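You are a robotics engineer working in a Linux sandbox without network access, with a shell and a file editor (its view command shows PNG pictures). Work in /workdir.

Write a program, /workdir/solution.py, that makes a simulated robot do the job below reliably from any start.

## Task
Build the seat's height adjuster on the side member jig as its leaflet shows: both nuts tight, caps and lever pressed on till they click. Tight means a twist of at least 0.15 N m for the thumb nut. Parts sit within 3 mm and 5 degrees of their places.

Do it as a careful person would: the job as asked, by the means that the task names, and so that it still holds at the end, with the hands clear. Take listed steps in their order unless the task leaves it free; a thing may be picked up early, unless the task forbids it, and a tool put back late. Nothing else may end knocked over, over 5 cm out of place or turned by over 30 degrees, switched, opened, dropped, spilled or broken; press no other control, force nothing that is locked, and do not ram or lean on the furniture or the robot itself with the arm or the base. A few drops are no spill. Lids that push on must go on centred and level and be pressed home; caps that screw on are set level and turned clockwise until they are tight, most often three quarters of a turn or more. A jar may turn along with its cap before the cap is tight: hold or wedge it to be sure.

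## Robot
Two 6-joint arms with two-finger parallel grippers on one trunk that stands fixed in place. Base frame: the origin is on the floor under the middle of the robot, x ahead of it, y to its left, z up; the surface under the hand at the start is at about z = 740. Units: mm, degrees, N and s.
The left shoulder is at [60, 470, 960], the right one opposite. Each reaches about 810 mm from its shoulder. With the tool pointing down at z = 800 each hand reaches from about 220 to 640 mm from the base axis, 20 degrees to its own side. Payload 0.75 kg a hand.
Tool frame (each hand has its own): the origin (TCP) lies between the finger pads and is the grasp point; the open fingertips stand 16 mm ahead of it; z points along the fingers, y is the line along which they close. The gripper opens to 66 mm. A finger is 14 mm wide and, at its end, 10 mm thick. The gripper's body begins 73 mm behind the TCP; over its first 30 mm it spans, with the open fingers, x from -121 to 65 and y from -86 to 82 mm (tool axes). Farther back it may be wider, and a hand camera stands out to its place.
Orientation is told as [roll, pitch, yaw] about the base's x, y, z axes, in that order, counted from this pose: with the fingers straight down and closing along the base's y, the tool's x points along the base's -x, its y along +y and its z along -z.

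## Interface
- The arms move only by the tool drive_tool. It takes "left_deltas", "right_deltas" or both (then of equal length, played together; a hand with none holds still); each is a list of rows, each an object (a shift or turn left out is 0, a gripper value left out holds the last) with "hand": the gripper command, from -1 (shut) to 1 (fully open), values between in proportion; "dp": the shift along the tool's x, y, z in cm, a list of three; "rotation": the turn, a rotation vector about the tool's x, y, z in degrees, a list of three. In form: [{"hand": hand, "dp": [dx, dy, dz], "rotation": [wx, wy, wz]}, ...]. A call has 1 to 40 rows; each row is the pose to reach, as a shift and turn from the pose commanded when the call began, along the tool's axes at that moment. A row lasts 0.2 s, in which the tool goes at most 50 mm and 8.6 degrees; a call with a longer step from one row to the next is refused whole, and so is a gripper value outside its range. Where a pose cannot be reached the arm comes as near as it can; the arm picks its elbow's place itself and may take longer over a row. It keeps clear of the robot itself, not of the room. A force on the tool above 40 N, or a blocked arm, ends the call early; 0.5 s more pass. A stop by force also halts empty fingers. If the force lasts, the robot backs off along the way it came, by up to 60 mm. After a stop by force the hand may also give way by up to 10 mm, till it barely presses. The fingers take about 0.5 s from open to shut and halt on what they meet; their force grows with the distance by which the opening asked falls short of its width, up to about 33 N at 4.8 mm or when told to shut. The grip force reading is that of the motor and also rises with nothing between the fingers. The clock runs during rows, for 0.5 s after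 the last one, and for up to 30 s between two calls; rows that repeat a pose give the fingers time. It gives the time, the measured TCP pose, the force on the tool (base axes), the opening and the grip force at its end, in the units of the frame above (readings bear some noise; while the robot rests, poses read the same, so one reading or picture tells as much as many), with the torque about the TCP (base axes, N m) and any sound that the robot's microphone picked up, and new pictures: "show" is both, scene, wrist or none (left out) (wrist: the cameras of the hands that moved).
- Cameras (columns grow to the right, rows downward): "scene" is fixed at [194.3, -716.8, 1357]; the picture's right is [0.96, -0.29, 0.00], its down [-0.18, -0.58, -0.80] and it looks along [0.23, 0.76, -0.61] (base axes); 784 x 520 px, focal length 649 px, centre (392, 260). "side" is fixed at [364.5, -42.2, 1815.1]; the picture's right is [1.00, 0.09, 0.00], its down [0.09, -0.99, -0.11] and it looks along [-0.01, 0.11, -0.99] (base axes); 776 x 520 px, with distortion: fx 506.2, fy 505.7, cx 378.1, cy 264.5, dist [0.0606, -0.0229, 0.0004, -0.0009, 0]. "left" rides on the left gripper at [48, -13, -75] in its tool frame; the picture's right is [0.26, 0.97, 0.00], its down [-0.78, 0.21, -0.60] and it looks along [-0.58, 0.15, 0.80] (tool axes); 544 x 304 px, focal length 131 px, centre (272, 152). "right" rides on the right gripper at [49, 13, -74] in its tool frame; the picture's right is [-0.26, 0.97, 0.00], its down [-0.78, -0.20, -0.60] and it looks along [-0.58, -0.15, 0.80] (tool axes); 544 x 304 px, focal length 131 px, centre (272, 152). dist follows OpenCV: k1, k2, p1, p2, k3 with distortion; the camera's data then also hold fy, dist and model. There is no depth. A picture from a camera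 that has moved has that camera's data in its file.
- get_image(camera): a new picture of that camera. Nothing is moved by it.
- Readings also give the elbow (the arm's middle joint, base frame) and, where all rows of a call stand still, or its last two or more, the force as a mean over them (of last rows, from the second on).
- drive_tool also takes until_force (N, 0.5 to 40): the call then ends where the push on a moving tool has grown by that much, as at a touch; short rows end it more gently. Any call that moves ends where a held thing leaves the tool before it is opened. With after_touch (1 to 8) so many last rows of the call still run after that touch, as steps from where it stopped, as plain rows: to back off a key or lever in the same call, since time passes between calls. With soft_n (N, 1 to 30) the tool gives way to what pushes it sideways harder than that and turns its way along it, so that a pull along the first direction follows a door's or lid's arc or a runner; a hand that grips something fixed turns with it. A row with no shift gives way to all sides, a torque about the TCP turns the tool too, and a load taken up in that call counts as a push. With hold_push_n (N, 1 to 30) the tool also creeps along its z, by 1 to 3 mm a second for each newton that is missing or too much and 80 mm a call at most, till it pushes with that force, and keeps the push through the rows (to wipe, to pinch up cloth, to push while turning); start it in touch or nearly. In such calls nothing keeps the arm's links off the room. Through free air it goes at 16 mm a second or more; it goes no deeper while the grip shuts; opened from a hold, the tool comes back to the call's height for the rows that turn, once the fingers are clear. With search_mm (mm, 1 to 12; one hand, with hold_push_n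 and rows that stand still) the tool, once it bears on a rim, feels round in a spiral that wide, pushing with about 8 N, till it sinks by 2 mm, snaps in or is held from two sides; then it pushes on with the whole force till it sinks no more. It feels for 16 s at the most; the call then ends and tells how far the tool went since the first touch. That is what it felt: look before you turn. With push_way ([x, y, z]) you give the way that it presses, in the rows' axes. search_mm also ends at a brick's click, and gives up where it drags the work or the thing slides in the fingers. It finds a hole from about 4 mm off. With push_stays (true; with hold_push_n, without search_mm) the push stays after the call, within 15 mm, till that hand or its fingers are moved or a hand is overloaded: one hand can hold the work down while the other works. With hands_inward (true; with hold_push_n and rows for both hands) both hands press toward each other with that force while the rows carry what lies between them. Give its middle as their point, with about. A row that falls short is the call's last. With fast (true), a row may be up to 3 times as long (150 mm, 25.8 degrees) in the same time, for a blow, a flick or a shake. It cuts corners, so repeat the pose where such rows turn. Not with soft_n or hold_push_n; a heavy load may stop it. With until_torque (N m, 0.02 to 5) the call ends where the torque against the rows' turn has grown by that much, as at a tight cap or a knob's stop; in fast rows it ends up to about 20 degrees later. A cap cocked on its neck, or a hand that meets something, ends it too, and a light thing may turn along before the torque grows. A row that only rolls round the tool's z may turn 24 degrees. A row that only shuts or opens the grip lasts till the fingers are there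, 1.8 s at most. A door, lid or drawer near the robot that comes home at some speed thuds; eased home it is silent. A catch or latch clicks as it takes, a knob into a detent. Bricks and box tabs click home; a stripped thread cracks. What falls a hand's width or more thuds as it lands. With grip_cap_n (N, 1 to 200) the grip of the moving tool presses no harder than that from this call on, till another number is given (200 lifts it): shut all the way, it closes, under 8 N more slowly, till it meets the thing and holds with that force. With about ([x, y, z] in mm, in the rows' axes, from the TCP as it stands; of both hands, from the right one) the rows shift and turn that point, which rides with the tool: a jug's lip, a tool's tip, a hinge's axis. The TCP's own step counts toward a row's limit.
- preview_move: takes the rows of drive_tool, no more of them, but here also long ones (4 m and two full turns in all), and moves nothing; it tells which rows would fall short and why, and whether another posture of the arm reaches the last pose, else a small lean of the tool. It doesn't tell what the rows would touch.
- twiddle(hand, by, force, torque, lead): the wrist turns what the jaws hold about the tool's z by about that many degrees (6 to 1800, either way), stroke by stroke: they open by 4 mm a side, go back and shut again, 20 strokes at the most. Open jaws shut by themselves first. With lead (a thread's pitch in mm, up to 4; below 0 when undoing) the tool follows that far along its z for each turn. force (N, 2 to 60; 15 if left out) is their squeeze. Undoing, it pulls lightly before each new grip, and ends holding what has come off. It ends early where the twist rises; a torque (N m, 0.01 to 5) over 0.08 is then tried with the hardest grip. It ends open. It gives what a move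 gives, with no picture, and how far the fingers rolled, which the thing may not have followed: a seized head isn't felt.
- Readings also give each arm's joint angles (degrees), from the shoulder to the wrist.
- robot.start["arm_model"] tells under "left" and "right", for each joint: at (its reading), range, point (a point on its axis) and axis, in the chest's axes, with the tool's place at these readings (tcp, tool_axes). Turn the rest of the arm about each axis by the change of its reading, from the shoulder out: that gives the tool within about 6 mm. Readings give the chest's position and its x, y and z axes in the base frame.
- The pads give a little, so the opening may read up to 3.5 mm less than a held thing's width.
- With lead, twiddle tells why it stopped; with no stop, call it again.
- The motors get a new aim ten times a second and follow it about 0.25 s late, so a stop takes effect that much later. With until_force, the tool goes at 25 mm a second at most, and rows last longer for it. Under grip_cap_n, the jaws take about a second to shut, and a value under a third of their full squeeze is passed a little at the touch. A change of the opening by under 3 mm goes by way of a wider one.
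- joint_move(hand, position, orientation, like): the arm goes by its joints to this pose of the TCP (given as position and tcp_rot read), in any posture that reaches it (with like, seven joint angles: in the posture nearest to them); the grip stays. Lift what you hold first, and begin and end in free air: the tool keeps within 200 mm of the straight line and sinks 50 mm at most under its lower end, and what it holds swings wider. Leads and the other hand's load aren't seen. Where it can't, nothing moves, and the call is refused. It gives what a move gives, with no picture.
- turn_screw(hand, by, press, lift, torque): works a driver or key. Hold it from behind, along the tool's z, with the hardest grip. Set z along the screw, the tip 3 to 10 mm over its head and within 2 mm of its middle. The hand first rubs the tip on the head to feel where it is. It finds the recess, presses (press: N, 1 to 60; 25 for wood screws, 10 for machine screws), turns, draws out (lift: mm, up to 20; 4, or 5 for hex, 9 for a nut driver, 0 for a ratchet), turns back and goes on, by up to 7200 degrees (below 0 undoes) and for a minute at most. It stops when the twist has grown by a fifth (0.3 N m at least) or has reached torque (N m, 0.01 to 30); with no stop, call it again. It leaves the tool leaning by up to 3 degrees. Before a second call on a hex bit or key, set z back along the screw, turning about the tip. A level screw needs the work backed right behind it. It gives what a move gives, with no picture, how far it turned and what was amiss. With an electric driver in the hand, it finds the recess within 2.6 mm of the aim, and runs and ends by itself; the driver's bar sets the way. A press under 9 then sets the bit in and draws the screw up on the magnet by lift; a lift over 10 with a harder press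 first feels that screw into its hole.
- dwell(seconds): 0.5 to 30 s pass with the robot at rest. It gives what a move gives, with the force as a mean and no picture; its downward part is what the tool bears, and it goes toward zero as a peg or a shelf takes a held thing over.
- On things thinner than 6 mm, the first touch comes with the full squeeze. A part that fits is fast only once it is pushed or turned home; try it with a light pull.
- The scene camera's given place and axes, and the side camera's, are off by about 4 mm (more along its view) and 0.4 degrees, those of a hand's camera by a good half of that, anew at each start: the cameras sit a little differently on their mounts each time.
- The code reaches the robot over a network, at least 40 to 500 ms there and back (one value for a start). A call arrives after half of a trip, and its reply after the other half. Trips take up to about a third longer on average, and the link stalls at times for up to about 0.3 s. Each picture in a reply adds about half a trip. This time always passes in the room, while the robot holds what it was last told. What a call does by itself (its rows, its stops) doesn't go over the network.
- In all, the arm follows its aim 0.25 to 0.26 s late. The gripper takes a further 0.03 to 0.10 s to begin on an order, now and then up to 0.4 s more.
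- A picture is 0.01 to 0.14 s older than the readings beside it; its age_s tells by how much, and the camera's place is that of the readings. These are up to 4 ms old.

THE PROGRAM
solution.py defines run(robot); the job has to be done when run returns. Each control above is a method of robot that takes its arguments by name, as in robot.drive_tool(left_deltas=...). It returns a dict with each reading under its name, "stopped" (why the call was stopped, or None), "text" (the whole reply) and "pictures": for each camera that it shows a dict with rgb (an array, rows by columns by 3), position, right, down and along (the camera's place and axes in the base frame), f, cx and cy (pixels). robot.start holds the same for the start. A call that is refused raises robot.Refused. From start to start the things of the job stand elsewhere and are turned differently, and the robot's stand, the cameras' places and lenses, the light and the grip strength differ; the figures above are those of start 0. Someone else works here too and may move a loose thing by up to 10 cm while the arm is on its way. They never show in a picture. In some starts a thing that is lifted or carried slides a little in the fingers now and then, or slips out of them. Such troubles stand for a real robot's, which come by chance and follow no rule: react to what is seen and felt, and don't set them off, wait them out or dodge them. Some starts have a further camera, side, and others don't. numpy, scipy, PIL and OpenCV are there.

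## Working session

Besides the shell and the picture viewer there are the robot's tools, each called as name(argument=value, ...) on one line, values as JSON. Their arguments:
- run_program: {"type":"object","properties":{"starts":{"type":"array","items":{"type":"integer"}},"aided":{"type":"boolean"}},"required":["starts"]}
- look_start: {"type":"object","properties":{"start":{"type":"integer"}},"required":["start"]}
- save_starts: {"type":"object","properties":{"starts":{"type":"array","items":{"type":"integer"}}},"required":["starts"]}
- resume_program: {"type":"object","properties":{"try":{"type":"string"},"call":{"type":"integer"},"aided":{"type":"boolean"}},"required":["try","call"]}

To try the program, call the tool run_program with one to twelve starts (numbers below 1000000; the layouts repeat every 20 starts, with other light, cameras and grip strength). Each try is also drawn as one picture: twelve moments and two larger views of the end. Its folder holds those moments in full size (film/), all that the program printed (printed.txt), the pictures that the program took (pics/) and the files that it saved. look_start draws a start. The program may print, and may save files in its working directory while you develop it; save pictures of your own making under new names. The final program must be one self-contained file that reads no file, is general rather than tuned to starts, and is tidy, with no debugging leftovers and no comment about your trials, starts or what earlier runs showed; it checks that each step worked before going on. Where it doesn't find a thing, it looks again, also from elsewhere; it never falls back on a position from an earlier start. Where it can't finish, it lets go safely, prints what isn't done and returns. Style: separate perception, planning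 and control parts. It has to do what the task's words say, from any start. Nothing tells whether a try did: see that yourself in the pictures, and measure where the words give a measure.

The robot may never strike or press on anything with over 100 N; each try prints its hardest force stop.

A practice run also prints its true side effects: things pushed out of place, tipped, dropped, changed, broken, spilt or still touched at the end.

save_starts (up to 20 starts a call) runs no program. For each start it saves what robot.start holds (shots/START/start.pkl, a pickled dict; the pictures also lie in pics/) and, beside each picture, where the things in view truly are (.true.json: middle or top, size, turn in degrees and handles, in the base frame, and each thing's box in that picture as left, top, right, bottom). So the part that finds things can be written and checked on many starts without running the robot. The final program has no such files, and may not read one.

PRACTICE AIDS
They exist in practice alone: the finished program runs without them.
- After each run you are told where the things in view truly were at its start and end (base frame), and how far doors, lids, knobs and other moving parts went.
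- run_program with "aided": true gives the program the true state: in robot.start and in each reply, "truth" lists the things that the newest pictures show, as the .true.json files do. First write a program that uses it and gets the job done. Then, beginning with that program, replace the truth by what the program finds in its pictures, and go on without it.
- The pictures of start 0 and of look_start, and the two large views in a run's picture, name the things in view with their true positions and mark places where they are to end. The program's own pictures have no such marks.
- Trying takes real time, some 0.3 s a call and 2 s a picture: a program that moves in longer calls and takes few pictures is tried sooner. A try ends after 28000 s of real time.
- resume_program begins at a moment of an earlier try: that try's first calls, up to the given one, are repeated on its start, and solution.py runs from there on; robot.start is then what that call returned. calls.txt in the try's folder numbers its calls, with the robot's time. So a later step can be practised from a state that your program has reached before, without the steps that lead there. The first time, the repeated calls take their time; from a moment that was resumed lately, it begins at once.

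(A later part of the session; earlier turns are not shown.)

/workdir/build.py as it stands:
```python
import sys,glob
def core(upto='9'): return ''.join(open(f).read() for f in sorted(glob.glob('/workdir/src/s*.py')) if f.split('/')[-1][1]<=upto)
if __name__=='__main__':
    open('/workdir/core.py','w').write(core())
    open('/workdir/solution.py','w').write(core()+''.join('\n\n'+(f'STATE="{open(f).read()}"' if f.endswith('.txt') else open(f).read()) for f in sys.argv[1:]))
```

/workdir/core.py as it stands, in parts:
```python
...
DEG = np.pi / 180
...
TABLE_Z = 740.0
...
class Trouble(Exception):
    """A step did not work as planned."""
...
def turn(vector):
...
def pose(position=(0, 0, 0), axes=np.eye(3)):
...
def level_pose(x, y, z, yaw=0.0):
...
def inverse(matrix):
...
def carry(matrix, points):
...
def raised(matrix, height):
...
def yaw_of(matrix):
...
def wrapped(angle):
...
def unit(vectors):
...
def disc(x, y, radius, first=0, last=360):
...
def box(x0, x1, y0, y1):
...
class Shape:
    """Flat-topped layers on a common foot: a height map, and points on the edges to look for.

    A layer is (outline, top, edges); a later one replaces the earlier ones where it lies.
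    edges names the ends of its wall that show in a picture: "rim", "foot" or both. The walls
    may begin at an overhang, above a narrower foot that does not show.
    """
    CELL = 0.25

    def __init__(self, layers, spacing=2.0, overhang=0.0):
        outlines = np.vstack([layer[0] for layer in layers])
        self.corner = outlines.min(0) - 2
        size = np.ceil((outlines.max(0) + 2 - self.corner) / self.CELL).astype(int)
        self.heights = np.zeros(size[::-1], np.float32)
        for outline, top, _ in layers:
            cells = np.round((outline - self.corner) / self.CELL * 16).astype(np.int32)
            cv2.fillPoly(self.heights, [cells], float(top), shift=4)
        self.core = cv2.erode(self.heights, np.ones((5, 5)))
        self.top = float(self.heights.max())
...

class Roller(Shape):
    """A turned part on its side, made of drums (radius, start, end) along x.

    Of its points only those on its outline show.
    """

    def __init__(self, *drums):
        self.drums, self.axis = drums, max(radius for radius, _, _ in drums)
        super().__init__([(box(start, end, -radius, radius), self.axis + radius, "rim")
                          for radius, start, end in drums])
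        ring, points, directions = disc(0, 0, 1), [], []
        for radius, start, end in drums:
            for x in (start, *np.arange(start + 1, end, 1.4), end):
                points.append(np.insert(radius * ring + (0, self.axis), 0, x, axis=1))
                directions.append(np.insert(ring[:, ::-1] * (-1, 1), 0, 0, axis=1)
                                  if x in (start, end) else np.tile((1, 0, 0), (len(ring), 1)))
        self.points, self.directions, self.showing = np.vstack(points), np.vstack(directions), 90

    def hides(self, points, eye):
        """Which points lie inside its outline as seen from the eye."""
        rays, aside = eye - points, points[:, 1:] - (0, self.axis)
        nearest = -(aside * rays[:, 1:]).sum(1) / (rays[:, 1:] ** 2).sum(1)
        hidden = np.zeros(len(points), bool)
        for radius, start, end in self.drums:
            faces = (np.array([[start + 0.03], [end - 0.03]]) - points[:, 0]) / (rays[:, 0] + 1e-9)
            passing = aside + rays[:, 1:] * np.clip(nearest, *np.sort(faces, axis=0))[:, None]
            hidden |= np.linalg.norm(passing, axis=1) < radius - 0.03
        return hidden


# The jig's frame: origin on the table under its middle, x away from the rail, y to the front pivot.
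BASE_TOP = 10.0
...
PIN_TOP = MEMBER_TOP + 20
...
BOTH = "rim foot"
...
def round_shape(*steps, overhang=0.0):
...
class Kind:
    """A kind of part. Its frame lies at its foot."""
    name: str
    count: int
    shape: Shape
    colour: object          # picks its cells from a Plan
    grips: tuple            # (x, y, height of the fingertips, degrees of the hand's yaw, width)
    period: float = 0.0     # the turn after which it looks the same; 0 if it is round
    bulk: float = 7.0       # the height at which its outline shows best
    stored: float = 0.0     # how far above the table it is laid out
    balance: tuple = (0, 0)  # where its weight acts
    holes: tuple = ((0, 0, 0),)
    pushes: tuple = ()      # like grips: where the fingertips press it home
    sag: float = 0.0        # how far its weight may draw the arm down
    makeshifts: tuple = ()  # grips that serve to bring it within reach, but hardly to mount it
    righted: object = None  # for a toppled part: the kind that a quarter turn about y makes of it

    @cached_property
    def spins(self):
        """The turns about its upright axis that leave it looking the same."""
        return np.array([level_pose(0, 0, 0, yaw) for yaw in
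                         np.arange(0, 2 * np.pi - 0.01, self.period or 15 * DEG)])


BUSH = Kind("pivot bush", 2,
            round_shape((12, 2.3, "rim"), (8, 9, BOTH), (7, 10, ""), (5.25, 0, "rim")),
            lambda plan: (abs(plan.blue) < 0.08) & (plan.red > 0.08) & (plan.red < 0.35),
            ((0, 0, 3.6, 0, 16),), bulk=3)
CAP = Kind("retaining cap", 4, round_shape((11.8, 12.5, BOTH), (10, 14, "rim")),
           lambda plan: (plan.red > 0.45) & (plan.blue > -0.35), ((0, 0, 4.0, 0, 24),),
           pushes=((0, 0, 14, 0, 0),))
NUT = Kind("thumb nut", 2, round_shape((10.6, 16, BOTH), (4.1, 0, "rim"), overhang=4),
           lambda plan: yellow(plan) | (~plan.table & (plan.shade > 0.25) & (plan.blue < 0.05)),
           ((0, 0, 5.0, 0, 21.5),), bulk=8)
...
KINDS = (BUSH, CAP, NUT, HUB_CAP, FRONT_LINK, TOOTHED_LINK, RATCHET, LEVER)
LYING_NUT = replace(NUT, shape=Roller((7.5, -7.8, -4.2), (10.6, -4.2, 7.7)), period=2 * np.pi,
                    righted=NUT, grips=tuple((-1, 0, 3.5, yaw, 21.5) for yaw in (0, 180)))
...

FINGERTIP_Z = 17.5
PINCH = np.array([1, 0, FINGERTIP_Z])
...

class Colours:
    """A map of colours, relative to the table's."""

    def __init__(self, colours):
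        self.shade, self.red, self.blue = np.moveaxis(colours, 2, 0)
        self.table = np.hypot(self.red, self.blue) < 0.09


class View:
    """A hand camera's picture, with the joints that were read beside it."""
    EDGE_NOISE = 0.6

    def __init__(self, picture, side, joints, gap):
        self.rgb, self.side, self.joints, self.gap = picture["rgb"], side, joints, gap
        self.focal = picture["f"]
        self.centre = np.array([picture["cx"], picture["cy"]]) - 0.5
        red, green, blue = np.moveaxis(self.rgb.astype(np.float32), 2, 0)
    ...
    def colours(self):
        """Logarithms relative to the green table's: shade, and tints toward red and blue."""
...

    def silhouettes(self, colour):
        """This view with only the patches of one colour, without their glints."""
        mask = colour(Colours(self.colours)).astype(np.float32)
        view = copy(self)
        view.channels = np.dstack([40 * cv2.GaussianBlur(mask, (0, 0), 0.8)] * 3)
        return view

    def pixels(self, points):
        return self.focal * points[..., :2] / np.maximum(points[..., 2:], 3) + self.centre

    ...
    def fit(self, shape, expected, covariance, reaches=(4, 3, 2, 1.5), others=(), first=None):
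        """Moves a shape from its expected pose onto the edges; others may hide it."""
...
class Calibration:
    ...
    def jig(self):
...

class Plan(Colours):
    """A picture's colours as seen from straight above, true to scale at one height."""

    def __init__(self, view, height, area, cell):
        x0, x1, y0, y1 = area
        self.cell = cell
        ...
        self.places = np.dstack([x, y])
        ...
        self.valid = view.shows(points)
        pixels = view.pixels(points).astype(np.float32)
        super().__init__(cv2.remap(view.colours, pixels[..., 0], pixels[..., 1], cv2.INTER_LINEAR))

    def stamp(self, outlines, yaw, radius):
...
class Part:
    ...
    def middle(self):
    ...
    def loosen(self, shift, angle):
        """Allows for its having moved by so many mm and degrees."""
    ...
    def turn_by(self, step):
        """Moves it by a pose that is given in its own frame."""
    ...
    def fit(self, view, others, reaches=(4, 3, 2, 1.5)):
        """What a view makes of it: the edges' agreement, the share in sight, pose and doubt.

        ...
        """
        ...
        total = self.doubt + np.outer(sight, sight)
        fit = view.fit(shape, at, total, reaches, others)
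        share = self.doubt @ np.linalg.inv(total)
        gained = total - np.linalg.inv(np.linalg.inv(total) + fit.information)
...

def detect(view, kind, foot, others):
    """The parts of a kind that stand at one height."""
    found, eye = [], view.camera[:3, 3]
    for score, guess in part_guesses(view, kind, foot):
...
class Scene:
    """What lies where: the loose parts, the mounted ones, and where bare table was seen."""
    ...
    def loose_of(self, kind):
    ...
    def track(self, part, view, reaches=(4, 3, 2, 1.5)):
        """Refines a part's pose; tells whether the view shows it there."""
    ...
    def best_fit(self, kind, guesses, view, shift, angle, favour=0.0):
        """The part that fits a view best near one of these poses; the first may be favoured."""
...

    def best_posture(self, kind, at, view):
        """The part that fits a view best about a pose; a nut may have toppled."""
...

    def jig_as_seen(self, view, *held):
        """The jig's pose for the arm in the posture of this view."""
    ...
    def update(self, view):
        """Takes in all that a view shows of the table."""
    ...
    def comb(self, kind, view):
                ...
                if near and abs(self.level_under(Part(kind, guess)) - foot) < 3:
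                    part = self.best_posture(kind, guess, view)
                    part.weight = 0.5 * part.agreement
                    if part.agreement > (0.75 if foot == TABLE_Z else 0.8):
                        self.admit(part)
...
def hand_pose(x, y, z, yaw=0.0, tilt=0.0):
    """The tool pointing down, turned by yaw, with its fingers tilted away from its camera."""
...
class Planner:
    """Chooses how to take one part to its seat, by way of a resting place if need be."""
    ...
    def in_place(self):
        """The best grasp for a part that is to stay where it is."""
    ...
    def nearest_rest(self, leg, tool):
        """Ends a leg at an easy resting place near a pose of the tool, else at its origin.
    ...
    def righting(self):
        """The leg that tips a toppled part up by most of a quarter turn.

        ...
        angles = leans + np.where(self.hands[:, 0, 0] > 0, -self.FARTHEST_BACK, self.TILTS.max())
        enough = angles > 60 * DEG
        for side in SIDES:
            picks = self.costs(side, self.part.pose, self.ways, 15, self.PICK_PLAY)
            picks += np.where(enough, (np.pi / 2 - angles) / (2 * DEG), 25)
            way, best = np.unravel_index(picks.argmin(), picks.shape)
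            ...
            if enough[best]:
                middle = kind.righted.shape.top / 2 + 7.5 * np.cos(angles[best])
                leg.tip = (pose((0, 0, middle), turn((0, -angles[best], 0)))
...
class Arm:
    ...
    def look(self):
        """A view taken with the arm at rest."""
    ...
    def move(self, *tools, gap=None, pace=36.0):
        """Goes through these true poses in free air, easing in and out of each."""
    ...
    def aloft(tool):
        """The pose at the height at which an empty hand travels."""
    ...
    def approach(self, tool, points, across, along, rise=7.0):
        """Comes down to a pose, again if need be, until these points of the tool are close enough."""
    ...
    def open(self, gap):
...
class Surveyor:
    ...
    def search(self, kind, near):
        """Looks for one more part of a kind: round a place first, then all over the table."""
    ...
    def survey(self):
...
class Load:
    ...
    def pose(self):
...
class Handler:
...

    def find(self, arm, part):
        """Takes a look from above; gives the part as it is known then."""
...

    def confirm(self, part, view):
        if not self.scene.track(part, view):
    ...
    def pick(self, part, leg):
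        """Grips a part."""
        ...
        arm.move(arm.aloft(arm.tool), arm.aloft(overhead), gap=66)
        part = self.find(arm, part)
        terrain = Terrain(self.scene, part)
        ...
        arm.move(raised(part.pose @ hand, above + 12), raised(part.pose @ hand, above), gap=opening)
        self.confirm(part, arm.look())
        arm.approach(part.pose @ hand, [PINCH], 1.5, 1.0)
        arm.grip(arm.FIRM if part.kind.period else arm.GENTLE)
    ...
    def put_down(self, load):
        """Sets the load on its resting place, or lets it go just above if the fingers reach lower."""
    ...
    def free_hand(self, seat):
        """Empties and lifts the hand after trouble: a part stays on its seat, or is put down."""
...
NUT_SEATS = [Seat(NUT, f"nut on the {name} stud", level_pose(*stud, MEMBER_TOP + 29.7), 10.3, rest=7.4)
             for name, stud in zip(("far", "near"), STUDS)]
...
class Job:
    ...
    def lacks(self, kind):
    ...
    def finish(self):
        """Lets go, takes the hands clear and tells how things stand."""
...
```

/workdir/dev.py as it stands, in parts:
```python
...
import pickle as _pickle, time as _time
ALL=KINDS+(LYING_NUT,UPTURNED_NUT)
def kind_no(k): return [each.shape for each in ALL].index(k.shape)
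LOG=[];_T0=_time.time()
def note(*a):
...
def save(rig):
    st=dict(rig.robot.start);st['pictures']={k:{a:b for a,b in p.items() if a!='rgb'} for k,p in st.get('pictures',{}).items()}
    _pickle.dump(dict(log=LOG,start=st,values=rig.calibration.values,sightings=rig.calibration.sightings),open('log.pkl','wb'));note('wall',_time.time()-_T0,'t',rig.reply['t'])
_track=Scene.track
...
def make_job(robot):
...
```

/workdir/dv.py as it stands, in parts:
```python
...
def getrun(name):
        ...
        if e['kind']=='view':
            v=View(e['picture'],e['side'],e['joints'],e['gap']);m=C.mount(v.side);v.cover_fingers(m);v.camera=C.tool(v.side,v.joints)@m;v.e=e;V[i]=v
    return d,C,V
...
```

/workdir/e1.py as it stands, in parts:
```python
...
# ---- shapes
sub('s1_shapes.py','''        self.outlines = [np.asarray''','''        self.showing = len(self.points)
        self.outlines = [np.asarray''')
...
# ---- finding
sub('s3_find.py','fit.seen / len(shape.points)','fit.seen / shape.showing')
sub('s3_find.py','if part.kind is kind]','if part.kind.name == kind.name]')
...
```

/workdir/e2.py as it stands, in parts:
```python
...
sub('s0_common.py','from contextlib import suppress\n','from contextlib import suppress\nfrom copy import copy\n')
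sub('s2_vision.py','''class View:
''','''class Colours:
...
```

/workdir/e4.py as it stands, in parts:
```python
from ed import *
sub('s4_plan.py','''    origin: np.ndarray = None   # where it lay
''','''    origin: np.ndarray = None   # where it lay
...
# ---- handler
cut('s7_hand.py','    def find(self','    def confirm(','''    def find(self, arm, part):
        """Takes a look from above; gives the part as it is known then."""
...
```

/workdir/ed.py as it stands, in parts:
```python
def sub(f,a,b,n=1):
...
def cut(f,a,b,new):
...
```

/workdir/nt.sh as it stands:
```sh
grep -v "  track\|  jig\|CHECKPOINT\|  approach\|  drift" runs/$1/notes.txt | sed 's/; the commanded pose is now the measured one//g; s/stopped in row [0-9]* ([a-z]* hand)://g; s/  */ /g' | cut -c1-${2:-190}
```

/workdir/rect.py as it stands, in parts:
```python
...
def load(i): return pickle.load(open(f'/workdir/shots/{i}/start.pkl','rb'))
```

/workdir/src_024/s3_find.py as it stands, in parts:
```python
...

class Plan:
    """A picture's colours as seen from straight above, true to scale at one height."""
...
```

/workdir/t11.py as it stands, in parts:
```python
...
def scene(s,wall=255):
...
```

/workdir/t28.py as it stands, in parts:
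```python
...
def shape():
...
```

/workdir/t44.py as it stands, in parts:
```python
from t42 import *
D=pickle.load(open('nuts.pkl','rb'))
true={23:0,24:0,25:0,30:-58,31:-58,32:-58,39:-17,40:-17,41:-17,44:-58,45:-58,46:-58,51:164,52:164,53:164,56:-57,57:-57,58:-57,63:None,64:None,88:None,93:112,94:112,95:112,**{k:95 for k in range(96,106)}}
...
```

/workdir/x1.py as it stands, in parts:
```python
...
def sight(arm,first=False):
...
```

```bash
cd /workdir; python3 - <<'E'
from ed import *
cut('s1_shapes.py','class Roller(Shape):','# The jig\'s frame','''class ToppledNut(Shape):
    """A thumb nut that is heeled over toward x.

    Of its points those on its outline show, and those on its top face where that is in sight.
    """
    DRUMS = ((7.5, 0.2, 3.8), (10.6, 3.8, 15.7))    # radius, foot and top of collar and head

    def __init__(self, heel):
        super().__init__([(box(-8, 9, -10.6, 10.6), 21.4, "rim")])
        self.stance = pose((0, 0, 10.7), turn((0, heel, 0))) @ pose((0, 0, -8))
        ring = np.insert(disc(0, 0, 1), 2, 0, axis=1)
        points, directions = [4.1 * ring[::3] + (0, 0, 15.7)], [np.cross((0, 0, 1), ring[::3])]
        for radius, foot, top in self.DRUMS:
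            for z in (foot, *np.arange(foot + 1, top, 1.4), top):
                points.append(radius * ring + (0, 0, z))
                directions.append(np.cross((0, 0, 1), ring) if z in (foot, top)
                                  else 0 * ring + (0, 0, 1))
        self.points, self.showing = carry(self.stance, np.vstack(points)), 90
        self.directions = np.vstack(directions) @ self.stance[:3, :3].T

    def hides(self, points, eye):
        points = carry(inverse(self.stance), points)
        rays = carry(inverse(self.stance), eye) - points
        nearest = -(points * rays)[:, :2].sum(1) / (rays[:, :2] ** 2).sum(1)
        inside = np.zeros(len(points), bool)
        for radius, foot, top in self.DRUMS:
            ends = (np.array([[foot + 0.03], [top - 0.03]]) - points[:, 2]) / (rays[:, 2] + 1e-9)
            passing = points + rays * np.clip(nearest, *np.sort(ends, axis=0))[:, None]
            inside |= np.linalg.norm(passing[:, :2], axis=1) < radius - 0.03
        return inside & ~((points[:, 2] > 15.6) & (unit(rays)[:, 2] > 0.3))


''')
sub('s1_shapes.py',"""    CELL = 0.25

""","""    CELL = 0.25
    stance = pose()

""")
sub('s1_shapes.py',"""    righted: object = None  # for a toppled part: the kind that a quarter turn about y makes of it
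""","""    righted: object = None  # for a toppled part: the kind that tipping it back about y makes of it
    tipping: float = 90 * DEG   # and by how much
""")
cut('s1_shapes.py','LYING_NUT = replace','FINGERTIP_Z =','''LYING_NUT = replace(NUT, shape=ToppledNut(90 * DEG), period=2 * np.pi, righted=NUT,
                    grips=tuple((-1, 0, 3.5, yaw, 16 if yaw % 180 else 21.5)
                                for yaw in (0, 180, 90, 270)))
HEELED_NUT = replace(LYING_NUT, shape=ToppledNut(52 * DEG), tipping=52 * DEG,
                     grips=tuple((0, 0, 4.5, yaw, 21.5) for yaw in (0, 180)))
UPTURNED_NUT = replace(NUT, shape=round_shape((10.6, 12, BOTH), (7.5, 16, ""), (4.1, 0, "rim")),
                       righted=LYING_NUT, grips=tuple((-2, 0, 1.5, yaw, 21.5) for yaw in (0, 180)))
STANDING_NUTS = (NUT, UPTURNED_NUT)
NUT_POSTURES = (*STANDING_NUTS, HEELED_NUT, LYING_NUT)

''')
cut('s2_vision.py','class Colours:','class View:','')
cut('s2_vision.py','    def silhouettes(self','    def pixels(','''    @cached_property
    def brass(self):
        """This view with only the outlines of yellow things, without their glints."""
        yellowness = np.clip(-self.colours[..., 2], 0.15, 0.45).astype(np.float32)
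        yellowness = cv2.morphologyEx(yellowness, cv2.MORPH_CLOSE, np.ones((3, 3)))
        view = copy(self)
        view.channels = np.dstack([133 * cv2.GaussianBlur(yellowness, (0, 0), 0.7)] * 3)
        return view

    def colours_at(self, pixels):
        return cv2.remap(self.colours, *np.moveaxis(pixels.astype(np.float32), 2, 0), cv2.INTER_LINEAR)

''')
sub('s3_find.py','class Plan(Colours):','class Plan:')
sub('s3_find.py',"""        pixels = view.pixels(points).astype(np.float32)
        super().__init__(cv2.remap(view.colours, pixels[..., 0], pixels[..., 1], cv2.INTER_LINEAR))
""","""        self.shade, self.red, self.blue = np.moveaxis(view.colours_at(view.pixels(points)), 2, 0)
        self.table = np.hypot(self.red, self.blue) < 0.09
""")
sub('s3_find.py',"""        fit = view.fit(shape, at, total, reaches, others)
""","""        fit = (view.brass if self.kind is LYING_NUT else view).fit(shape, at, total, reaches, others)
""")
sub('s3_find.py','''

def detect(''','''
    def shows_bore(self, view):
        """Whether a nut's bore is darker than the face round it, where this pose puts them."""
        rings = [np.insert(np.vstack([disc(0, 0, radius) for radius in radii]), 2, 16, axis=1)
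                 for radii in ((1, 2.5), (5.6, 6.6))]
        points = carry(inverse(view.camera) @ self.pose @ self.kind.shape.stance, rings)
        bore, face = view.colours_at(view.pixels(points)) @ (1, 1, 0)
        return np.percentile(face, 10) - np.percentile(bore, 90) > 0.06


def detect(''')
cut('s3_find.py','    def best_posture(','    def jig_as_seen','''    def best_posture(self, kind, at, view, postures=NUT_POSTURES):
        """The part that fits a view best about a pose. A nut may have toppled: its bore tells how."""
        doubt = (3, 3, 0.4), (0.1, 0.1, 10)
        if kind not in postures:
            return self.best_fit(kind, [at], view, *doubt)
        parts = [self.best_fit(each, [at @ spin], view, *doubt)
                 for each in postures for spin in NUT.spins[::2 if each.period else 24]]

        def score(part):
            bore = 0 if part.kind is LYING_NUT else 0.2 if part.shows_bore(view) else -0.3
            return part.agreement + bore + 0.04 * (part.kind is kind)

        note('   postures', *[max(score(part) for part in parts if part.kind is each) for each in postures])
        return max(parts, key=score)

    def refit(self, part, view, postures=NUT_POSTURES):
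        """Takes a loose part's pose afresh from a view; gives the part, or None if it isn't there."""
        self.loose.remove(part)
        part.loosen((2, 2, 0.3), (0.1, 0.1, 2))
        there = self.track(part, view)
        if part.kind in postures:
            best = self.best_posture(part.kind, part.pose, view, postures)
            if best.agreement > 0.55 and (best.kind is not part.kind or best.kind.period or not there):
                part, there = best, True
        if not there:
            return None
        self.loose.append(part)
        return part

''')
sub('s3_find.py',"if part.agreement > (0.75 if foot == TABLE_Z else 0.8):","if part.agreement > (0.7 if foot == TABLE_Z else 0.78):")
sub('s4_plan.py',"""        enough = angles > 60 * DEG
""","""        left = abs(kind.tipping - angles)
        enough = (left < 30 * DEG) & (abs(self.hands[:, 1, 1]) > 0.9)
""")
sub('s4_plan.py',"np.where(enough, (np.pi / 2 - angles) / (2 * DEG), 25)","np.where(enough, left / (2 * DEG), 25)")
sub('s4_plan.py',"7.5 * np.cos(angles[best])","7.5 * np.sin(left[best])")
sub('s4_plan.py','"""The leg that tips a toppled part up by most of a quarter turn.','"""The leg that tips a toppled part back, far enough for it to fall the rest of the way.')
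cut('s7_hand.py','    def find(self','    def confirm','''    def find(self, part, view):
        """Takes in a view from above; gives the part as it is known then."""
        self.scene.update(view)
        near = [each for each in self.scene.loose_of(part.kind)
                if np.linalg.norm((each.pose - part.pose)[:3, 3]) < 8]
        if not near:
            raise Trouble(f"the {part.kind.name} is not where it was")
        return self.recognise(near[0], view, part.kind, part.pose, NUT_POSTURES)

    def recognise(self, part, view, kind, before, postures):
        """Refits a part, and makes sure that it lies the way for which its grasp was planned."""
        if (part := self.scene.refit(part, view, postures)) is None:
            raise Trouble(f"the {kind.name} is not where it was")
        turned = wrapped(yaw_of(part.pose) - yaw_of(before))
        if kind.period:
            part.turn_by(level_pose(0, 0, 0, -kind.period * round(turned / kind.period)))
        if part.kind is not kind or (kind.period and part.pose[:3, 0] @ before[:3, 0] < 0.95):
            raise Trouble(f"the {kind.name} does not lie as it seemed to")
        return part

''')
sub('s7_hand.py',"part = self.find(arm, part)","part = self.find(part, arm.look())")
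sub('s7_hand.py',"""        self.confirm(part, arm.look())
        arm.approach(part.pose @ hand""","""        if part.kind in STANDING_NUTS:
            part = self.recognise(part, arm.look(), part.kind, part.pose, STANDING_NUTS)
        else:
            self.confirm(part, arm.look())
        arm.approach(part.pose @ hand""")
sub('dev.py',"ALL=KINDS+(LYING_NUT,UPTURNED_NUT)","ALL=KINDS+(LYING_NUT,UPTURNED_NUT,HEELED_NUT)")
sub('t18.py',"LYING_NUT,UPTURNED_NUT","LYING_NUT,UPTURNED_NUT,HEELED_NUT")
E
grep -n "Colours\|silhouettes\|Roller" src/*.py; cat > t45.py <<'E'
from dv import *
import core,time
N=[];core.note=lambda *a:N.append(a)
truth={}
for k in (23,24,25,30,31,32,39,40,41,44,45,46,51,52,53,56,57,58,63,64,88,*range(93,106)): truth[k]=3
for k in range(69,87): truth[k]=2
for k in (65,66,67,68,89,90,91,92): truth[k]=1
truth.update({28:-1,29:-1,22:-2,87:-3})
D=pickle.load(open('nuts.pkl','rb'));S=Scene.__new__(Scene);S.things=lambda *a:[];t=time.time();M={}
for n,(run,i,v,at) in enumerate(D):
    p=S.best_posture(NUT,level_pose(*at[:3,3]),v);k=NUT_POSTURES.index(p.kind);sc=np.array(N[-1][1:]);tr=truth.get(n,0)
    if k!=tr: print(n,tr,k,sc,round(p.agreement,2))
    else: M.setdefault(k,[]).append((round(100*(sc[k]-np.sort(sc)[-2])),round(100*p.agreement)))
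print((time.time()-t)/len(D))
for k in M: print(k,sorted(m for m,_ in M[k]),min(a for _,a in M[k]))
E
python3 t45.py
```

```text
22 -2 3 [-0.24 -0.26 -0.24  0.  ] 0.0
28 -1 2 [0.45 0.43 1.08 0.7 ] 0.88
29 -1 2 [0.38 0.78 0.95 0.68] 0.75
56 3 1 [0.52 0.54 0.52 0.5 ] 0.84
67 1 0 [1.2  1.19 0.37 0.47] 0.96
74 2 3 [0.67 0.6  0.38 0.7 ] 0.7
87 -3 2 [0.29 0.15 0.37 0.18] 0.67
91 1 0 [1.15 1.15 0.34 0.53] 0.91
0.6762869110647237
0 [2, 3, 3, 4, 4, 4, 4, 5, 5, 5, 6, 6, 9, 10, 10, 10, 11, 12, 12, 12, 12, 12, 13, 13, 14, 14, 15, 16, 16, 16, 18, 18, 38, 39, 43, 44, 48, 52, 53, 55, 65, 71] 81
3 [18, 18, 22, 25, 27, 28, 29, 30, 30, 31, 32, 33, 33, 34, 35, 36, 37, 37, 38, 38, 39, 39, 39, 40, 41, 42, 44, 45, 45, 46, 47, 47, 49] 58
1 [1, 3, 10, 10, 11, 14] 92
2 [9, 15, 16, 17, 20, 24, 24, 29, 32, 36, 37, 37, 39, 41, 43, 44, 45] 63
```

```bash
cd /workdir; python3 - <<'E'
from ed import *
sub('s1_shapes.py',"""STANDING_NUTS = (NUT, UPTURNED_NUT)
NUT_POSTURES = (*STANDING_NUTS, HEELED_NUT, LYING_NUT)
""","""
# What a nut that is taken for one kind may turn out to be: seen from above, and from aslant.
FROM_ABOVE = {kind: (kind if kind is UPTURNED_NUT else NUT, HEELED_NUT, LYING_NUT)
              for kind in (NUT, UPTURNED_NUT, HEELED_NUT, LYING_NUT)}
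FROM_ASLANT = dict.fromkeys((NUT, UPTURNED_NUT), (NUT, UPTURNED_NUT))
""")
cut('s3_find.py','    def best_posture(','    def jig_as_seen','''    def best_posture(self, kind, at, view, postures):
        """The part that fits a view best about a pose. A nut may have toppled: its bore tells how."""
        doubt = (3, 3, 0.4), (0.1, 0.1, 10)
        if kind not in postures:
            return self.best_fit(kind, [at], view, *doubt)
        parts = [self.best_fit(each, [at @ spin], view, *doubt)
                 for each in postures[kind] for spin in NUT.spins[::2 if each.period else 24]]

        def score(part):
            bore = 0 if part.kind is LYING_NUT else 0.2 if part.shows_bore(view) else -0.4
            return part.agreement + bore + 0.04 * (part.kind is kind)

        note('   postures', *[max(score(part) for part in parts if part.kind is each) for each in postures[kind]])
        return max(parts, key=score)

    def refit(self, part, view, postures):
        """Takes a loose part's pose afresh from a view; gives the part, or None if it isn't there."""
        self.loose.remove(part)
        part.loosen((2, 2, 0.3), (0.1, 0.1, 2))
        there = self.track(part, view)
        if part.kind in postures and part.pose[2, 3] < TABLE_Z + PIN_TOP:
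            best = self.best_posture(part.kind, part.pose, view, postures)
            if best.agreement > 0.48 and (best.kind is not part.kind or best.kind.period or not there):
                part, there = best, True
        if not there:
            return None
        self.loose.append(part)
        return part

''')
sub('s3_find.py',"self.best_posture(kind, guess, view)","self.best_posture(kind, guess, view, FROM_ABOVE)")
sub('s7_hand.py',"NUT_POSTURES","FROM_ABOVE")
sub('s7_hand.py',"if part.kind in STANDING_NUTS:","if part.kind in FROM_ASLANT:")
sub('s7_hand.py',"part.pose, STANDING_NUTS)","part.pose, FROM_ASLANT)")
E
cat > x14.py <<'E'
def tipped(job,part,angle,rng,height=1):
    """lay an upright nut down turned by angle about y (dev only)"""
    kind=replace(NUT,righted=LYING_NUT,grips=UPTURNED_NUT.grips,tipping=angle*DEG);part.kind=kind
    P=Planner(job.scene,part);leg=P.righting();note('TOPPLE',angle,leg.cost,leg.becomes is not None)
    if leg.becomes is None or np.isinf(leg.cost): part.kind=NUT;raise Trouble('no way')
    H=job.handler;H.find=lambda p,v:p;H.confirm=lambda p,v:0
    try: H.put_down(H.pick(part,leg))
    finally: del H.find,H.confirm
    return job.scene.loose[-1]
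def overturn(job,part):
    """tip a lying nut on to its head"""
    S=job.scene;arm=job.rig.active;arm.move(arm.aloft(arm.tool),arm.aloft(hand_pose(part.middle[0]+30,part.middle[1],830)),gap=66);p=S.refit(part,arm.look(),FROM_ABOVE)
    if p is None: raise Trouble('lost')
    note('NOW',kind_no(p.kind),p.agreement,yaw_of(p.pose)/DEG)
    if p.kind is not LYING_NUT: return p
    p.pose=p.pose@level_pose(0,0,0,np.pi);p.kind=replace(LYING_NUT,righted=UPTURNED_NUT)
    leg=Planner(S,p).righting();note('TOPPLE2',leg.cost,leg.becomes is not None)
    if np.isinf(leg.cost): return p
    H=job.handler;H.find=lambda p,v:p;H.confirm=lambda p,v:0;H.watch=lambda l:0
    try: H.put_down(H.pick(p,leg))
    finally: del H.find,H.confirm,H.watch
    return S.loose[-1]
def rescue(job,near):
    job.last_seen=near;job.failures=0
    for _ in range(12):
        try:
            if job.lacks(NUT): job.surveyor.search(NUT,job.last_seen)
            part=min((p for p in job.scene.loose_of(NUT) if np.linalg.norm(p.middle-OTHER[0])>15),key=lambda p:np.linalg.norm(p.middle-job.last_seen));job.last_seen=part.middle
            note('PART',{2:'up',8:'lying',9:'upturned',10:'heeled'}[kind_no(part.kind)],part.middle,yaw_of(part.pose)/DEG,part.agreement)
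            P=Planner(job.scene,part,failures=job.failures);leg=P.righting() if part.kind.righted else P.in_place()
            if np.isinf(leg.cost): raise Trouble('no grasp')
            note('LEG',leg.side,leg.cost,np.arccos(-leg.picking[2,2])/DEG,leg.becomes is not None,None if leg.rest is None else leg.rest[:3,3])
            if not part.kind.righted: P.nearest_rest(leg,hand_pose(420,job.rig.calibration.jig[1,3]+(230 if leg.side=='left' else -230),760))
            kind=part.kind;job.handler.put_down(job.handler.pick(part,leg));job.last_seen=job.scene.loose[-1].middle
            if kind is NUT: note('RESCUED',job.rig.reply['t']);return job.scene.loose[-1]
        except Hopeless: raise
        except Trouble as t: note('TROUBLE',t);job.failures+=1;job.handler.free_hand(NUT_SEATS[0])
    raise Trouble('not rescued')
OTHER=[None]
def run(robot):
    job=make_job(robot);S=job.scene
    try:
        job.surveyor.survey();rng=np.random.default_rng(int(robot.start['left_position'][0]*10))
        p,b=sorted(S.loose_of(NUT),key=lambda p:Planner(S,p).in_place().cost);OTHER[0]=b.middle
        for test in rng.permutation(['heel','over','edge','gap']):
            note('TEST',test)
            try:
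                if test=='heel': p=tipped(job,p,54,rng)
                elif test=='over': p=overturn(job,tipped(job,p,90,rng))
                else:
                    spot=(rng.uniform(-40,60),-151.5,8) if test=='edge' else (rng.uniform(-20,10),rng.uniform(-110,-85),26)
                    P=Planner(S,p);rest=job.rig.calibration.jig@level_pose(*spot)
                    l2=P.leg(p.pose,P.ways,P.way_prices,raised(rest,8),15);l2.rest=raised(rest,3);note('ONJIG',l2.cost,rest[:3,3])
                    if np.isinf(l2.cost): continue
                    job.handler.put_down(job.handler.pick(p,l2));p=S.loose[-1]
            except Trouble as t: note('SETUP',t);job.handler.free_hand(NUT_SEATS[0])
            S.loose=[q for q in S.loose if q.kind.name!=NUT.name or np.linalg.norm(q.middle-OTHER[0])<15];p=rescue(job,p.middle+(-20,20,0))
    except Trouble as t: note('GAVE UP',t)
    finally: save(job.rig)
    job.to_do=[];job.finish()
E
python3 - <<'E'
from ed import *
sub('dev.py',"    _pickle.dump(dict(log=LOG,","    for e in LOG:\n        if e['kind']=='view' and e['picture']['rgb'].ndim==3: e['picture']=dict(e['picture'],rgb=cv2.imencode('.png',e['picture']['rgb'])[1].ravel())\n    _pickle.dump(dict(log=LOG,")
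sub('dv.py',"            v=View(e['picture'],","            if e['picture']['rgb'].ndim==1: e['picture']['rgb']=cv2.imdecode(e['picture']['rgb'],1)\n            v=View(e['picture'],")
E
python3 build.py dev.py x14.py && python3 -c "import solution"; python3 -m pyflakes core.py 2>&1 | grep -v "undefined name 'note'" | head
```

```text
python3.13: No module named pyflakes
```

run_program(starts=[319,308,331,0])

```text
start 319: the program ran to its end; ended at 618 s after 303 calls; force stops 1, the hardest at 41 N; side effects: none; picture: runs/033_start319/film.png
truly, at the start (base frame, mm): pivot bush middle [429.0, 133.0, 745.0], turned 88.0 degrees; pivot bush middle [439.0, 277.0, 745.0], turned 111.0 degrees; front link middle [559.0, 178.0, 755.0], turned -92.0 degrees; toothed link middle [552.0, -2.0, 755.0], turned -92.0 degrees; ratchet unit middle [532.0, -144.0, 760.0], turned -75.0 degrees; retaining cap middle [512.0, 292.0, 747.0], turned -105.0 degrees; retaining cap middle [321.0, 175.0, 747.0], turned 168.0 degrees; retaining cap middle [273.0, 143.0, 747.0], turned -6.0 degrees; retaining cap middle [408.0, 212.0, 747.0], turned -160.0 degrees; thumb nut middle [269.0, -3.0, 748.0], turned 95.0 degrees; thumb nut middle [344.0, -439.0, 748.0], turned 4.0 degrees; height lever middle [445.0, -281.0, 748.0], turned 13.0 degrees; hub cap middle [281.0, -218.0, 747.0], turned 173.0 degrees; link pad middle [556.0, 81.0, 746.0], turned -92.0 degrees
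truly, at the end (base frame, mm): pivot bush middle [429.0, 133.0, 745.0], turned 88.0 degrees; pivot bush middle [439.0, 277.0, 745.0], turned 111.0 degrees; front link middle [559.0, 178.0, 755.0], turned -92.0 degrees; toothed link middle [552.0, -2.0, 755.0], turned -92.0 degrees; ratchet unit middle [532.0, -144.0, 760.0], turned -75.0 degrees; retaining cap middle [512.0, 292.0, 747.0], turned -105.0 degrees; retaining cap middle [321.0, 175.0, 747.0], turned 168.0 degrees; retaining cap middle [273.0, 143.0, 747.0], turned -6.0 degrees; retaining cap middle [408.0, 212.0, 747.0], turned -160.0 degrees; thumb nut middle [269.0, -3.0, 748.0], turned 95.0 degrees; thumb nut middle [414.0, -241.0, 748.0], turned -121.0 degrees; height lever middle [446.0, -280.0, 748.0], turned 12.0 degrees; hub cap middle [259.0, -294.0, 747.0], turned 180.0 degrees; knurled nut middle [545.0, -520.0, 748.0], turned 90.0 degrees; gearbox cover middle [549.0, -610.0, 748.0], turned -90.0 degrees; gear middle [380.0, -780.0, 754.0], turned 90.0 degrees
The height adjuster is built.

start 308: the program ran to its end; ended at 681 s after 351 calls; force stops 0; side effects: none; picture: runs/033_start308/film.png
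truly, at the start (base frame, mm): pivot bush middle [268.0, 173.0, 745.0], turned -138.0 degrees; pivot bush middle [244.0, -2.0, 745.0], turned -178.0 degrees; front link middle [558.0, 315.0, 755.0], turned -93.0 degrees; toothed link middle [546.0, 135.0, 755.0], turned -93.0 degrees; ratchet unit middle [568.0, -54.0, 760.0], turned -92.0 degrees; retaining cap middle [328.0, 249.0, 747.0], turned -145.0 degrees; retaining cap middle [444.0, 278.0, 747.0], turned -75.0 degrees; retaining cap middle [384.0, 325.0, 747.0], turned 2.0 degrees; retaining cap middle [304.0, 367.0, 747.0], turned 45.0 degrees; thumb nut middle [330.0, -156.0, 748.0], turned -161.0 degrees; thumb nut middle [292.0, -276.0, 748.0], turned 133.0 degrees; height lever middle [478.0, -162.0, 748.0], turned 158.0 degrees; hub cap middle [475.0, -310.0, 747.0], turned -55.0 degrees; link pad middle [552.0, 218.0, 746.0], turned -93.0 degrees
truly, at the end (base frame, mm): pivot bush middle [268.0, 173.0, 745.0], turned -138.0 degrees; pivot bush middle [244.0, -2.0, 745.0], turned -178.0 degrees; front link middle [558.0, 315.0, 755.0], turned -93.0 degrees; toothed link middle [546.0, 135.0, 755.0], turned -93.0 degrees; ratchet unit middle [568.0, -54.0, 760.0], turned -92.0 degrees; retaining cap middle [328.0, 249.0, 747.0], turned -145.0 degrees; retaining cap middle [444.0, 278.0, 747.0], turned -75.0 degrees; retaining cap middle [384.0, 325.0, 747.0], turned 2.0 degrees; retaining cap middle [304.0, 367.0, 747.0], turned 45.0 degrees; thumb nut middle [330.0, -156.0, 748.0], turned -161.0 degrees; thumb nut middle [412.0, -188.0, 748.0], turned 100.0 degrees; height lever middle [478.0, -162.0, 748.0], turned 158.0 degrees; hub cap middle [475.0, -310.0, 747.0], turned -55.0 degrees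; knurled nut middle [545.0, -420.0, 748.0], turned 90.0 degrees; gearbox cover middle [549.0, -510.0, 748.0], turned -90.0 degrees; gear middle [380.0, -680.0, 754.0], turned 90.0 degrees
The height adjuster is built.

start 331: the program ran to its end; ended at 587 s after 281 calls; force stops 0; side effects: none; picture: runs/033_start331/film.png
truly, at the start (base frame, mm): pivot bush middle [455.0, 285.0, 745.0], turned 113.0 degrees; pivot bush middle [455.0, 376.0, 745.0], turned 131.0 degrees; front link middle [582.0, 338.0, 755.0], turned -87.0 degrees; toothed link middle [590.0, 159.0, 755.0], turned -87.0 degrees; ratchet unit middle [619.0, -21.0, 760.0], turned -89.0 degrees; retaining cap middle [530.0, 450.0, 747.0], turned 63.0 degrees; retaining cap middle [392.0, 301.0, 747.0], turned 87.0 degrees; retaining cap middle [301.0, 83.0, 747.0], turned -127.0 degrees; retaining cap middle [398.0, 383.0, 747.0], turned -29.0 degrees; thumb nut middle [473.0, -184.0, 748.0], turned -34.0 degrees; thumb nut middle [352.0, -86.0, 748.0], turned 78.0 degrees; height lever middle [555.0, -108.0, 748.0], turned -8.0 degrees; hub cap middle [394.0, -117.0, 747.0], turned -87.0 degrees
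truly, at the end (base frame, mm): pivot bush middle [455.0, 285.0, 745.0], turned 113.0 degrees; pivot bush middle [455.0, 376.0, 745.0], turned 131.0 degrees; front link middle [582.0, 338.0, 755.0], turned -87.0 degrees; toothed link middle [590.0, 159.0, 755.0], turned -87.0 degrees; ratchet unit middle [619.0, -21.0, 760.0], turned -89.0 degrees; retaining cap middle [530.0, 450.0, 747.0], turned 63.0 degrees; retaining cap middle [392.0, 301.0, 747.0], turned 87.0 degrees; retaining cap middle [301.0, 83.0, 747.0], turned -127.0 degrees; retaining cap middle [398.0, 383.0, 747.0], turned -29.0 degrees; thumb nut middle [473.0, -184.0, 748.0], turned -34.0 degrees; thumb nut middle [356.0, 230.0, 774.0], turned 120.0 degrees; height lever middle [555.0, -108.0, 748.0], turned -8.0 degrees; hub cap middle [330.0, -100.0, 747.0], turned -84.0 degrees; gear middle [430.0, -630.0, 754.0], turned 90.0 degrees; gearbox cover middle [599.0, -460.0, 748.0], turned -90.0 degrees; knurled nut middle [595.0, -370.0, 748.0], turned 90.0 degrees
The height adjuster is built.

start 0: the program ran to its end; ended at 407 s after 190 calls; force stops 0; side effects: none; picture: runs/033_start0/film.png
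truly, at the start (base frame, mm): pivot bush middle [364.0, 300.0, 745.0], turned 172.0 degrees; pivot bush middle [306.0, 288.0, 745.0], turned -123.0 degrees; front link middle [505.0, 277.0, 755.0], turned -79.0 degrees; toothed link middle [537.0, 100.0, 755.0], turned -79.0 degrees; ratchet unit middle [524.0, -85.0, 760.0], turned -94.0 degrees; retaining cap middle [277.0, 397.0, 747.0], turned 39.0 degrees; retaining cap middle [333.0, 370.0, 747.0], turned -93.0 degrees; retaining cap middle [380.0, 247.0, 747.0], turned 2.0 degrees; retaining cap middle [255.0, 311.0, 747.0], turned -93.0 degrees; thumb nut middle [398.0, -147.0, 748.0], turned -121.0 degrees; thumb nut middle [354.0, -314.0, 748.0], turned 51.0 degrees; height lever middle [569.0, -170.0, 748.0], turned -13.0 degrees; hub cap middle [317.0, -188.0, 747.0], turned -75.0 degrees; link pad middle [523.0, 182.0, 746.0], turned -79.0 degrees; height adjuster leaflet middle [725.0, 135.0, 873.0], turned -90.0 degrees
truly, at the end (base frame, mm): pivot bush middle [364.0, 300.0, 745.0], turned 172.0 degrees; pivot bush middle [306.0, 288.0, 745.0], turned -123.0 degrees; front link middle [505.0, 277.0, 755.0], turned -79.0 degrees; toothed link middle [537.0, 100.0, 755.0], turned -79.0 degrees; ratchet unit middle [524.0, -85.0, 760.0], turned -94.0 degrees; retaining cap middle [277.0, 397.0, 747.0], turned 39.0 degrees; retaining cap middle [333.0, 370.0, 747.0], turned -93.0 degrees; retaining cap middle [380.0, 247.0, 747.0], turned 2.0 degrees; retaining cap middle [255.0, 311.0, 747.0], turned -93.0 degrees; thumb nut middle [334.0, 255.0, 751.0], turned 166.0 degrees; thumb nut middle [354.0, -314.0, 748.0], turned 51.0 degrees; height lever middle [572.0, -169.0, 748.0], turned -15.0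 degrees; hub cap middle [317.0, -188.0, 747.0], turned -75.0 degrees; gear middle [380.0, -680.0, 754.0], turned 90.0 degrees; knurled nut middle [545.0, -420.0, 748.0], turned 90.0 degrees; gearbox cover middle [549.0, -510.0, 748.0], turned -90.0 degrees
The height adjuster is built.
```

```bash
cd /workdir; for s in 319 308 331 0; do echo == $s; sh nt.sh 033_start$s 110 | grep -v "route\|LEG" | sed 's/the thumb nut//; s/TROUBLE/T:/; s/postures/p/' | tr '\n' '|' | sed 's/|\([0-9]* TEST\)/\n\1/g'; echo; done
```

```text
== 319
43 TEST heel|43 TOPPLE 54 1.24 True|59 PART up [ 332.44 -278.93 739.95] 0.0 0.0|61 p 1.17 0.25 0.52|63 p 1.2 1.06|69 SLID? 0.93 0.77 0.84 [ 2.19 -0.59 -5.18 -0.13 3.14 0.03]|73 RESCUED 173.5
73 TEST gap|73 ONJIG 0.5 [ 373.43 -131.82 766.04]|75 p 1.17 0.22 0.49|77 p 1.16 0.37|98 p 1.1 0.31 0.64|98 PART up [ 372.36 -132.25 765.96] -0.0 0.86|100 p 1.18 0.27 0.58|102 p 1.2 1.09|112 RESCUED 257.0
112 TEST over|112 TOPPLE 90 9.83 True|136 p 0.25 0.25 0.81|136 NOW 8 0.77 132.91|136 TOPPLE2 9.92 True|152 PART up [ 442.12 -238.74 739.88] 0.0 0.0|154 p 1.17 0.26 0.48|156 p 1.03 1.14|156 T:  does not lie as it seemed to|158 PART upturned [ 445.04 -238.61 739.47] -0.0 0.94|160 p 1.13 0.38 0.66|162 p 1.17 1.23|186 PART lying [ 459.78 -238.35 740. ] -60.1 0.0|188 p 0.22 0.38 0.85|202 PART up [ 460.78 -238.88 740. ] 0.0 0.0|205 p 1.2 0.23 0.48|207 p 1.22 0.96|217 RESCUED 459.7
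217 TEST edge|217 ONJIG 0.55 [ 336. -189.73 748.04]|219 p 1.17 0.24 0.55|221 p 1.18 0.97|233 PART up [ 333.75 -231.25 739.93] -0.0 0.0|235 p 1.15 0.27 0.52|237 p 1.03 1.15|237 T:  does not lie as it seemed to|239 PART upturned [ 335.83 -232.51 739.28] -0.0 0.95|241 p 1.11 0.38 0.66|243 p 1.19 1.24|261 SLID? 0.96 0.77 0.87 [-0.59 -0.45 -2.62 1.14 1.99 0. ]|265 PART lying [ 339.1 -224.88 740. ] -30.34 0.0|267 p 0.23 0.33 0.86|274 T: the right arm was stopped: the force on the tool passed its limit at 41 N (the readings are from a|281 PART up [ 414.92 -224.49 740. ] 0.0 0.0|283 p 1.19 0.22 0.52|285 p 1.19 0.41|295 RESCUED 613.2|295 wall 855.15 t 613.2|
== 308
43 TEST heel|43 TOPPLE 54 1.24 True|64 PART up [ 322.97 -261.66 739.93] 0.0 0.0|66 p 1.2 0.18 0.48|68 p 1.18 0.4|78 RESCUED 171.3
78 TEST edge|78 ONJIG 0.52 [393.87 -98.19 748.04]|80 p 1.23 0.24 0.46|82 p 1.22 0.45|94 PART up [ 394.08 -112.7 739.89] 0.0 0.0|96 p 0.4 0.34 0.67|96 T:  does not lie as it seemed to|98 PART lying [ 392.35 -112.66 740.03] -89.12 0.67|105 p 0.19 0.22 0.88|127 PART up [ 385.31 -177.52 740. ] 0.0 0.0|129 p 1.24 0.26 0.45|131 p 1.23 0.48|141 RESCUED 293.1
141 TEST gap|141 ONJIG 0.51 [372.17 -53.61 766.04]|143 p 1.23 0.21 0.47|145 p 1.18 0.43|153 SLID? 0.97 0.72 0.79 [-0.05 -0.21 -0.35 -0.09 1.81 -0. ]|167 p 0.48 0.42 0.63|167 p 0.56 0.39 0.56|167 p 0.97 0.4 0.45|167 p 0.88 0.35 0.42|167 p 0.77 0.31 0.38|167 PART up [339.1 -51.09 749.95] -0.0 0.92|169 p 1.22 0.32 0.44|171 p 0.81 1.01|171 T:  does not lie as it seemed to|173 PART upturned [339.44 -53.36 750.03] 0.0 0.81|175 p 1.21 0.36 0.63|178 p 1.17 1.21|186 SLID? 0.98 0.83 0.89 [-2.01 -0.37 -0.13 -0.53 10.45 0.19]|190 PART lying [ 369.33 -134.47 740. ] -15.38 0.0|192 p 0.24 0.31 0.8|204 PART up [ 385.12 -163.01 740. ] 0.0 0.0|206 p 1.19 0.22 0.5|208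 p 1.18 1.02|214 SLID? 0.98 0.81 0.81 [-1.85 0.11 2.3 0.5 4.56 0.03]|218 RESCUED 461.9
218 TEST over|218 TOPPLE 90 10.09 True|234 p 0.25 0.3 0.69|234 NOW 8 0.65 119.03|234 TOPPLE2 10.15 True|257 PART up [ 442.89 -208.99 739.88] 0.0 0.0|259 p 1.19 0.28 0.49|261 p 1.01 1.13|261 T:  does not lie as it seemed to|263 PART upturned [ 444.79 -209.83 739.14] -0.0 0.93|265 p 1.16 0.33 0.62|267 p 1.15 1.23|285 PART lying [ 460.59 -210.23 740. ] -45.38 0.0|288 T:  is not where it was|290 PART up [ 450.68 -212.42 739.91] -0.0 0.0|292 p 0.29 0.36 0.53|292 T:  does not lie as it seemed to|294 PART lying [ 455.19 -213.1 739.9 ] 42.97 0.53|296 p 0.13 0.41 0.59|296 T:  does not lie as it seemed to|298 PART lying [ 452.46 -212.81 739.79] -37.18 0.59|300 p 0.21 0.4 0.74|316 PART up [ 460.14 -223.41 740. ] 0.0 0.0|318 p 1.23 0.25 0.49|320 p 1.22 0.38|330 RESCUED 675.9|330 wall 931.94 t 675.9|
== 331
40 TEST heel|40 TOPPLE 54 1.24 True|57 PART up [330.78 -79.18 739.96] 0.0 0.0|59 p 1.22 0.32 0.52|61 p 1.19 0.41|75 RESCUED 173.9
75 TEST edge|75 ONJIG 0.76 [427.41 -39.88 747.99]|77 p 1.19 0.29 0.55|79 p 1.22 0.37|97 PART up [426.43 -75.61 739.92] 0.0 0.0|99 p 1.18 0.34 0.55|101 p 1.03 1.1|101 T:  does not lie as it seemed to|103 PART upturned [429.83 -76.74 739.57] -0.0 0.9|109 p 1.23 0.39 0.63|113 p 1.07 1.21|125 PART lying [ 431.95 -104.64 740. ] 135.18 0.0|128 p 0.3 0.45 1.01|142 PART up [413.43 -91.3 740. ] 0.0 0.0|144 p 1.23 0.25 0.61|146 p 1.22 1.05|162 RESCUED 341.1
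162 TEST over|162 TOPPLE 90 9.96 True|181 p 0.27 0.26 0.48|181 SETUP lost|185 PART up [ 426.67 -114.73 739.9 ] -0.0 0.0|187 p 0.34 0.4 0.74|187 T:  does not lie as it seemed to|189 PART lying [ 425.28 -114.9 739.85] 136.07 0.74|191 p 0.53 0.45 0.96|191 T:  does not lie as it seemed to|193 PART lying [ 424.65 -116.25 739.83] 113.02 0.92|196 p 0.32 0.38 0.93|196 T:  does not lie as it seemed to|198 PART lying [ 424.9 -115.73 739.83] 135.87 0.89|201 p 0.53 0.53 0.96|215 PART up [ 414.52 -106.46 740. ] 0.0 0.0|217 p 1.2 0.3 0.59|219 p 1.13 0.35|229 RESCUED 488.2
229 TEST gap|229 ONJIG 1.66 [424.09 10.63 765.99]|231 p 1.22 0.35 0.59|234 p 1.22 0.18|257 p 1.19 0.5 0.72|257 PART up [423.44 13.83 765.98] 0.0 0.95|259 p 1.14 0.25 0.58|261 p 1.06 0.69|271 RESCUED 582.3|271 wall 814.0 t 582.3|
== 0
41 TEST over|41 TOPPLE 90 9.72 True|57 p 0.29 0.46 0.89|57 NOW 8 0.85 135.77|57 TOPPLE2 9.96 True|76 PART up [ 458.48 -194.39 739.89] 0.0 0.0|78 p 1.18 0.34 0.54|80 p 1.04 1.13|80 T:  does not lie as it seemed to|82 PART upturned [ 460.59 -195.11 739.15] 0.0 0.93|84 p 1.23 0.37 0.71|86 p 1.0 1.12|96 PART lying [ 474.04 -210.52 740. ] -60.34 0.0|98 p 0.36 0.4 0.93|110 PART up [ 475.02 -223.38 740. ] 0.0 0.0|112 p 1.19 0.28 0.6|114 p 1.22 1.1|124 RESCUED 258.7
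124 TEST heel|124 TOPPLE 54 1.24 True|141 PART up [ 416.33 -150.31 739.96] -0.0 0.0|143 p 0.34 1.19 0.63|143 T:  does not lie as it seemed to|145 PART heeled [ 415.16 -150.66 740.29] -63.73 0.99|148 p 0.18 0.58 0.56|167 PART heeled [327.1 255.2 740. ] -134.82 0.0|167 T: no grasp|169 PART heeled [327.1 255.2 740. ] -134.82 0.0|169 T: no grasp|171 PART heeled [327.1 255.2 740. ] -134.82 0.0|171 T: no grasp|173 PART heeled [327.1 255.2 740. ] -134.82 0.0|173 T: no grasp|175 PART heeled [327.1 255.2 740. ] -134.82 0.0|175 T: no grasp|177 PART heeled [327.1 255.2 740. ] -134.82 0.0|177 T: no grasp|179 PART heeled [327.1 255.2 740. ] -134.82 0.0|179 T: no grasp|181 PART heeled [327.1 255.2 740. ] -134.82 0.0|181 T: no grasp|183 PART heeled [327.1 255.2 740. ] -134.82 0.0|183 T: no grasp|185 PART heeled [327.1 255.2 740. ] -134.82 0.0|185 T: no grasp|187 GAVE UP not rescued|187 wall 591.39 t 398.0|
```

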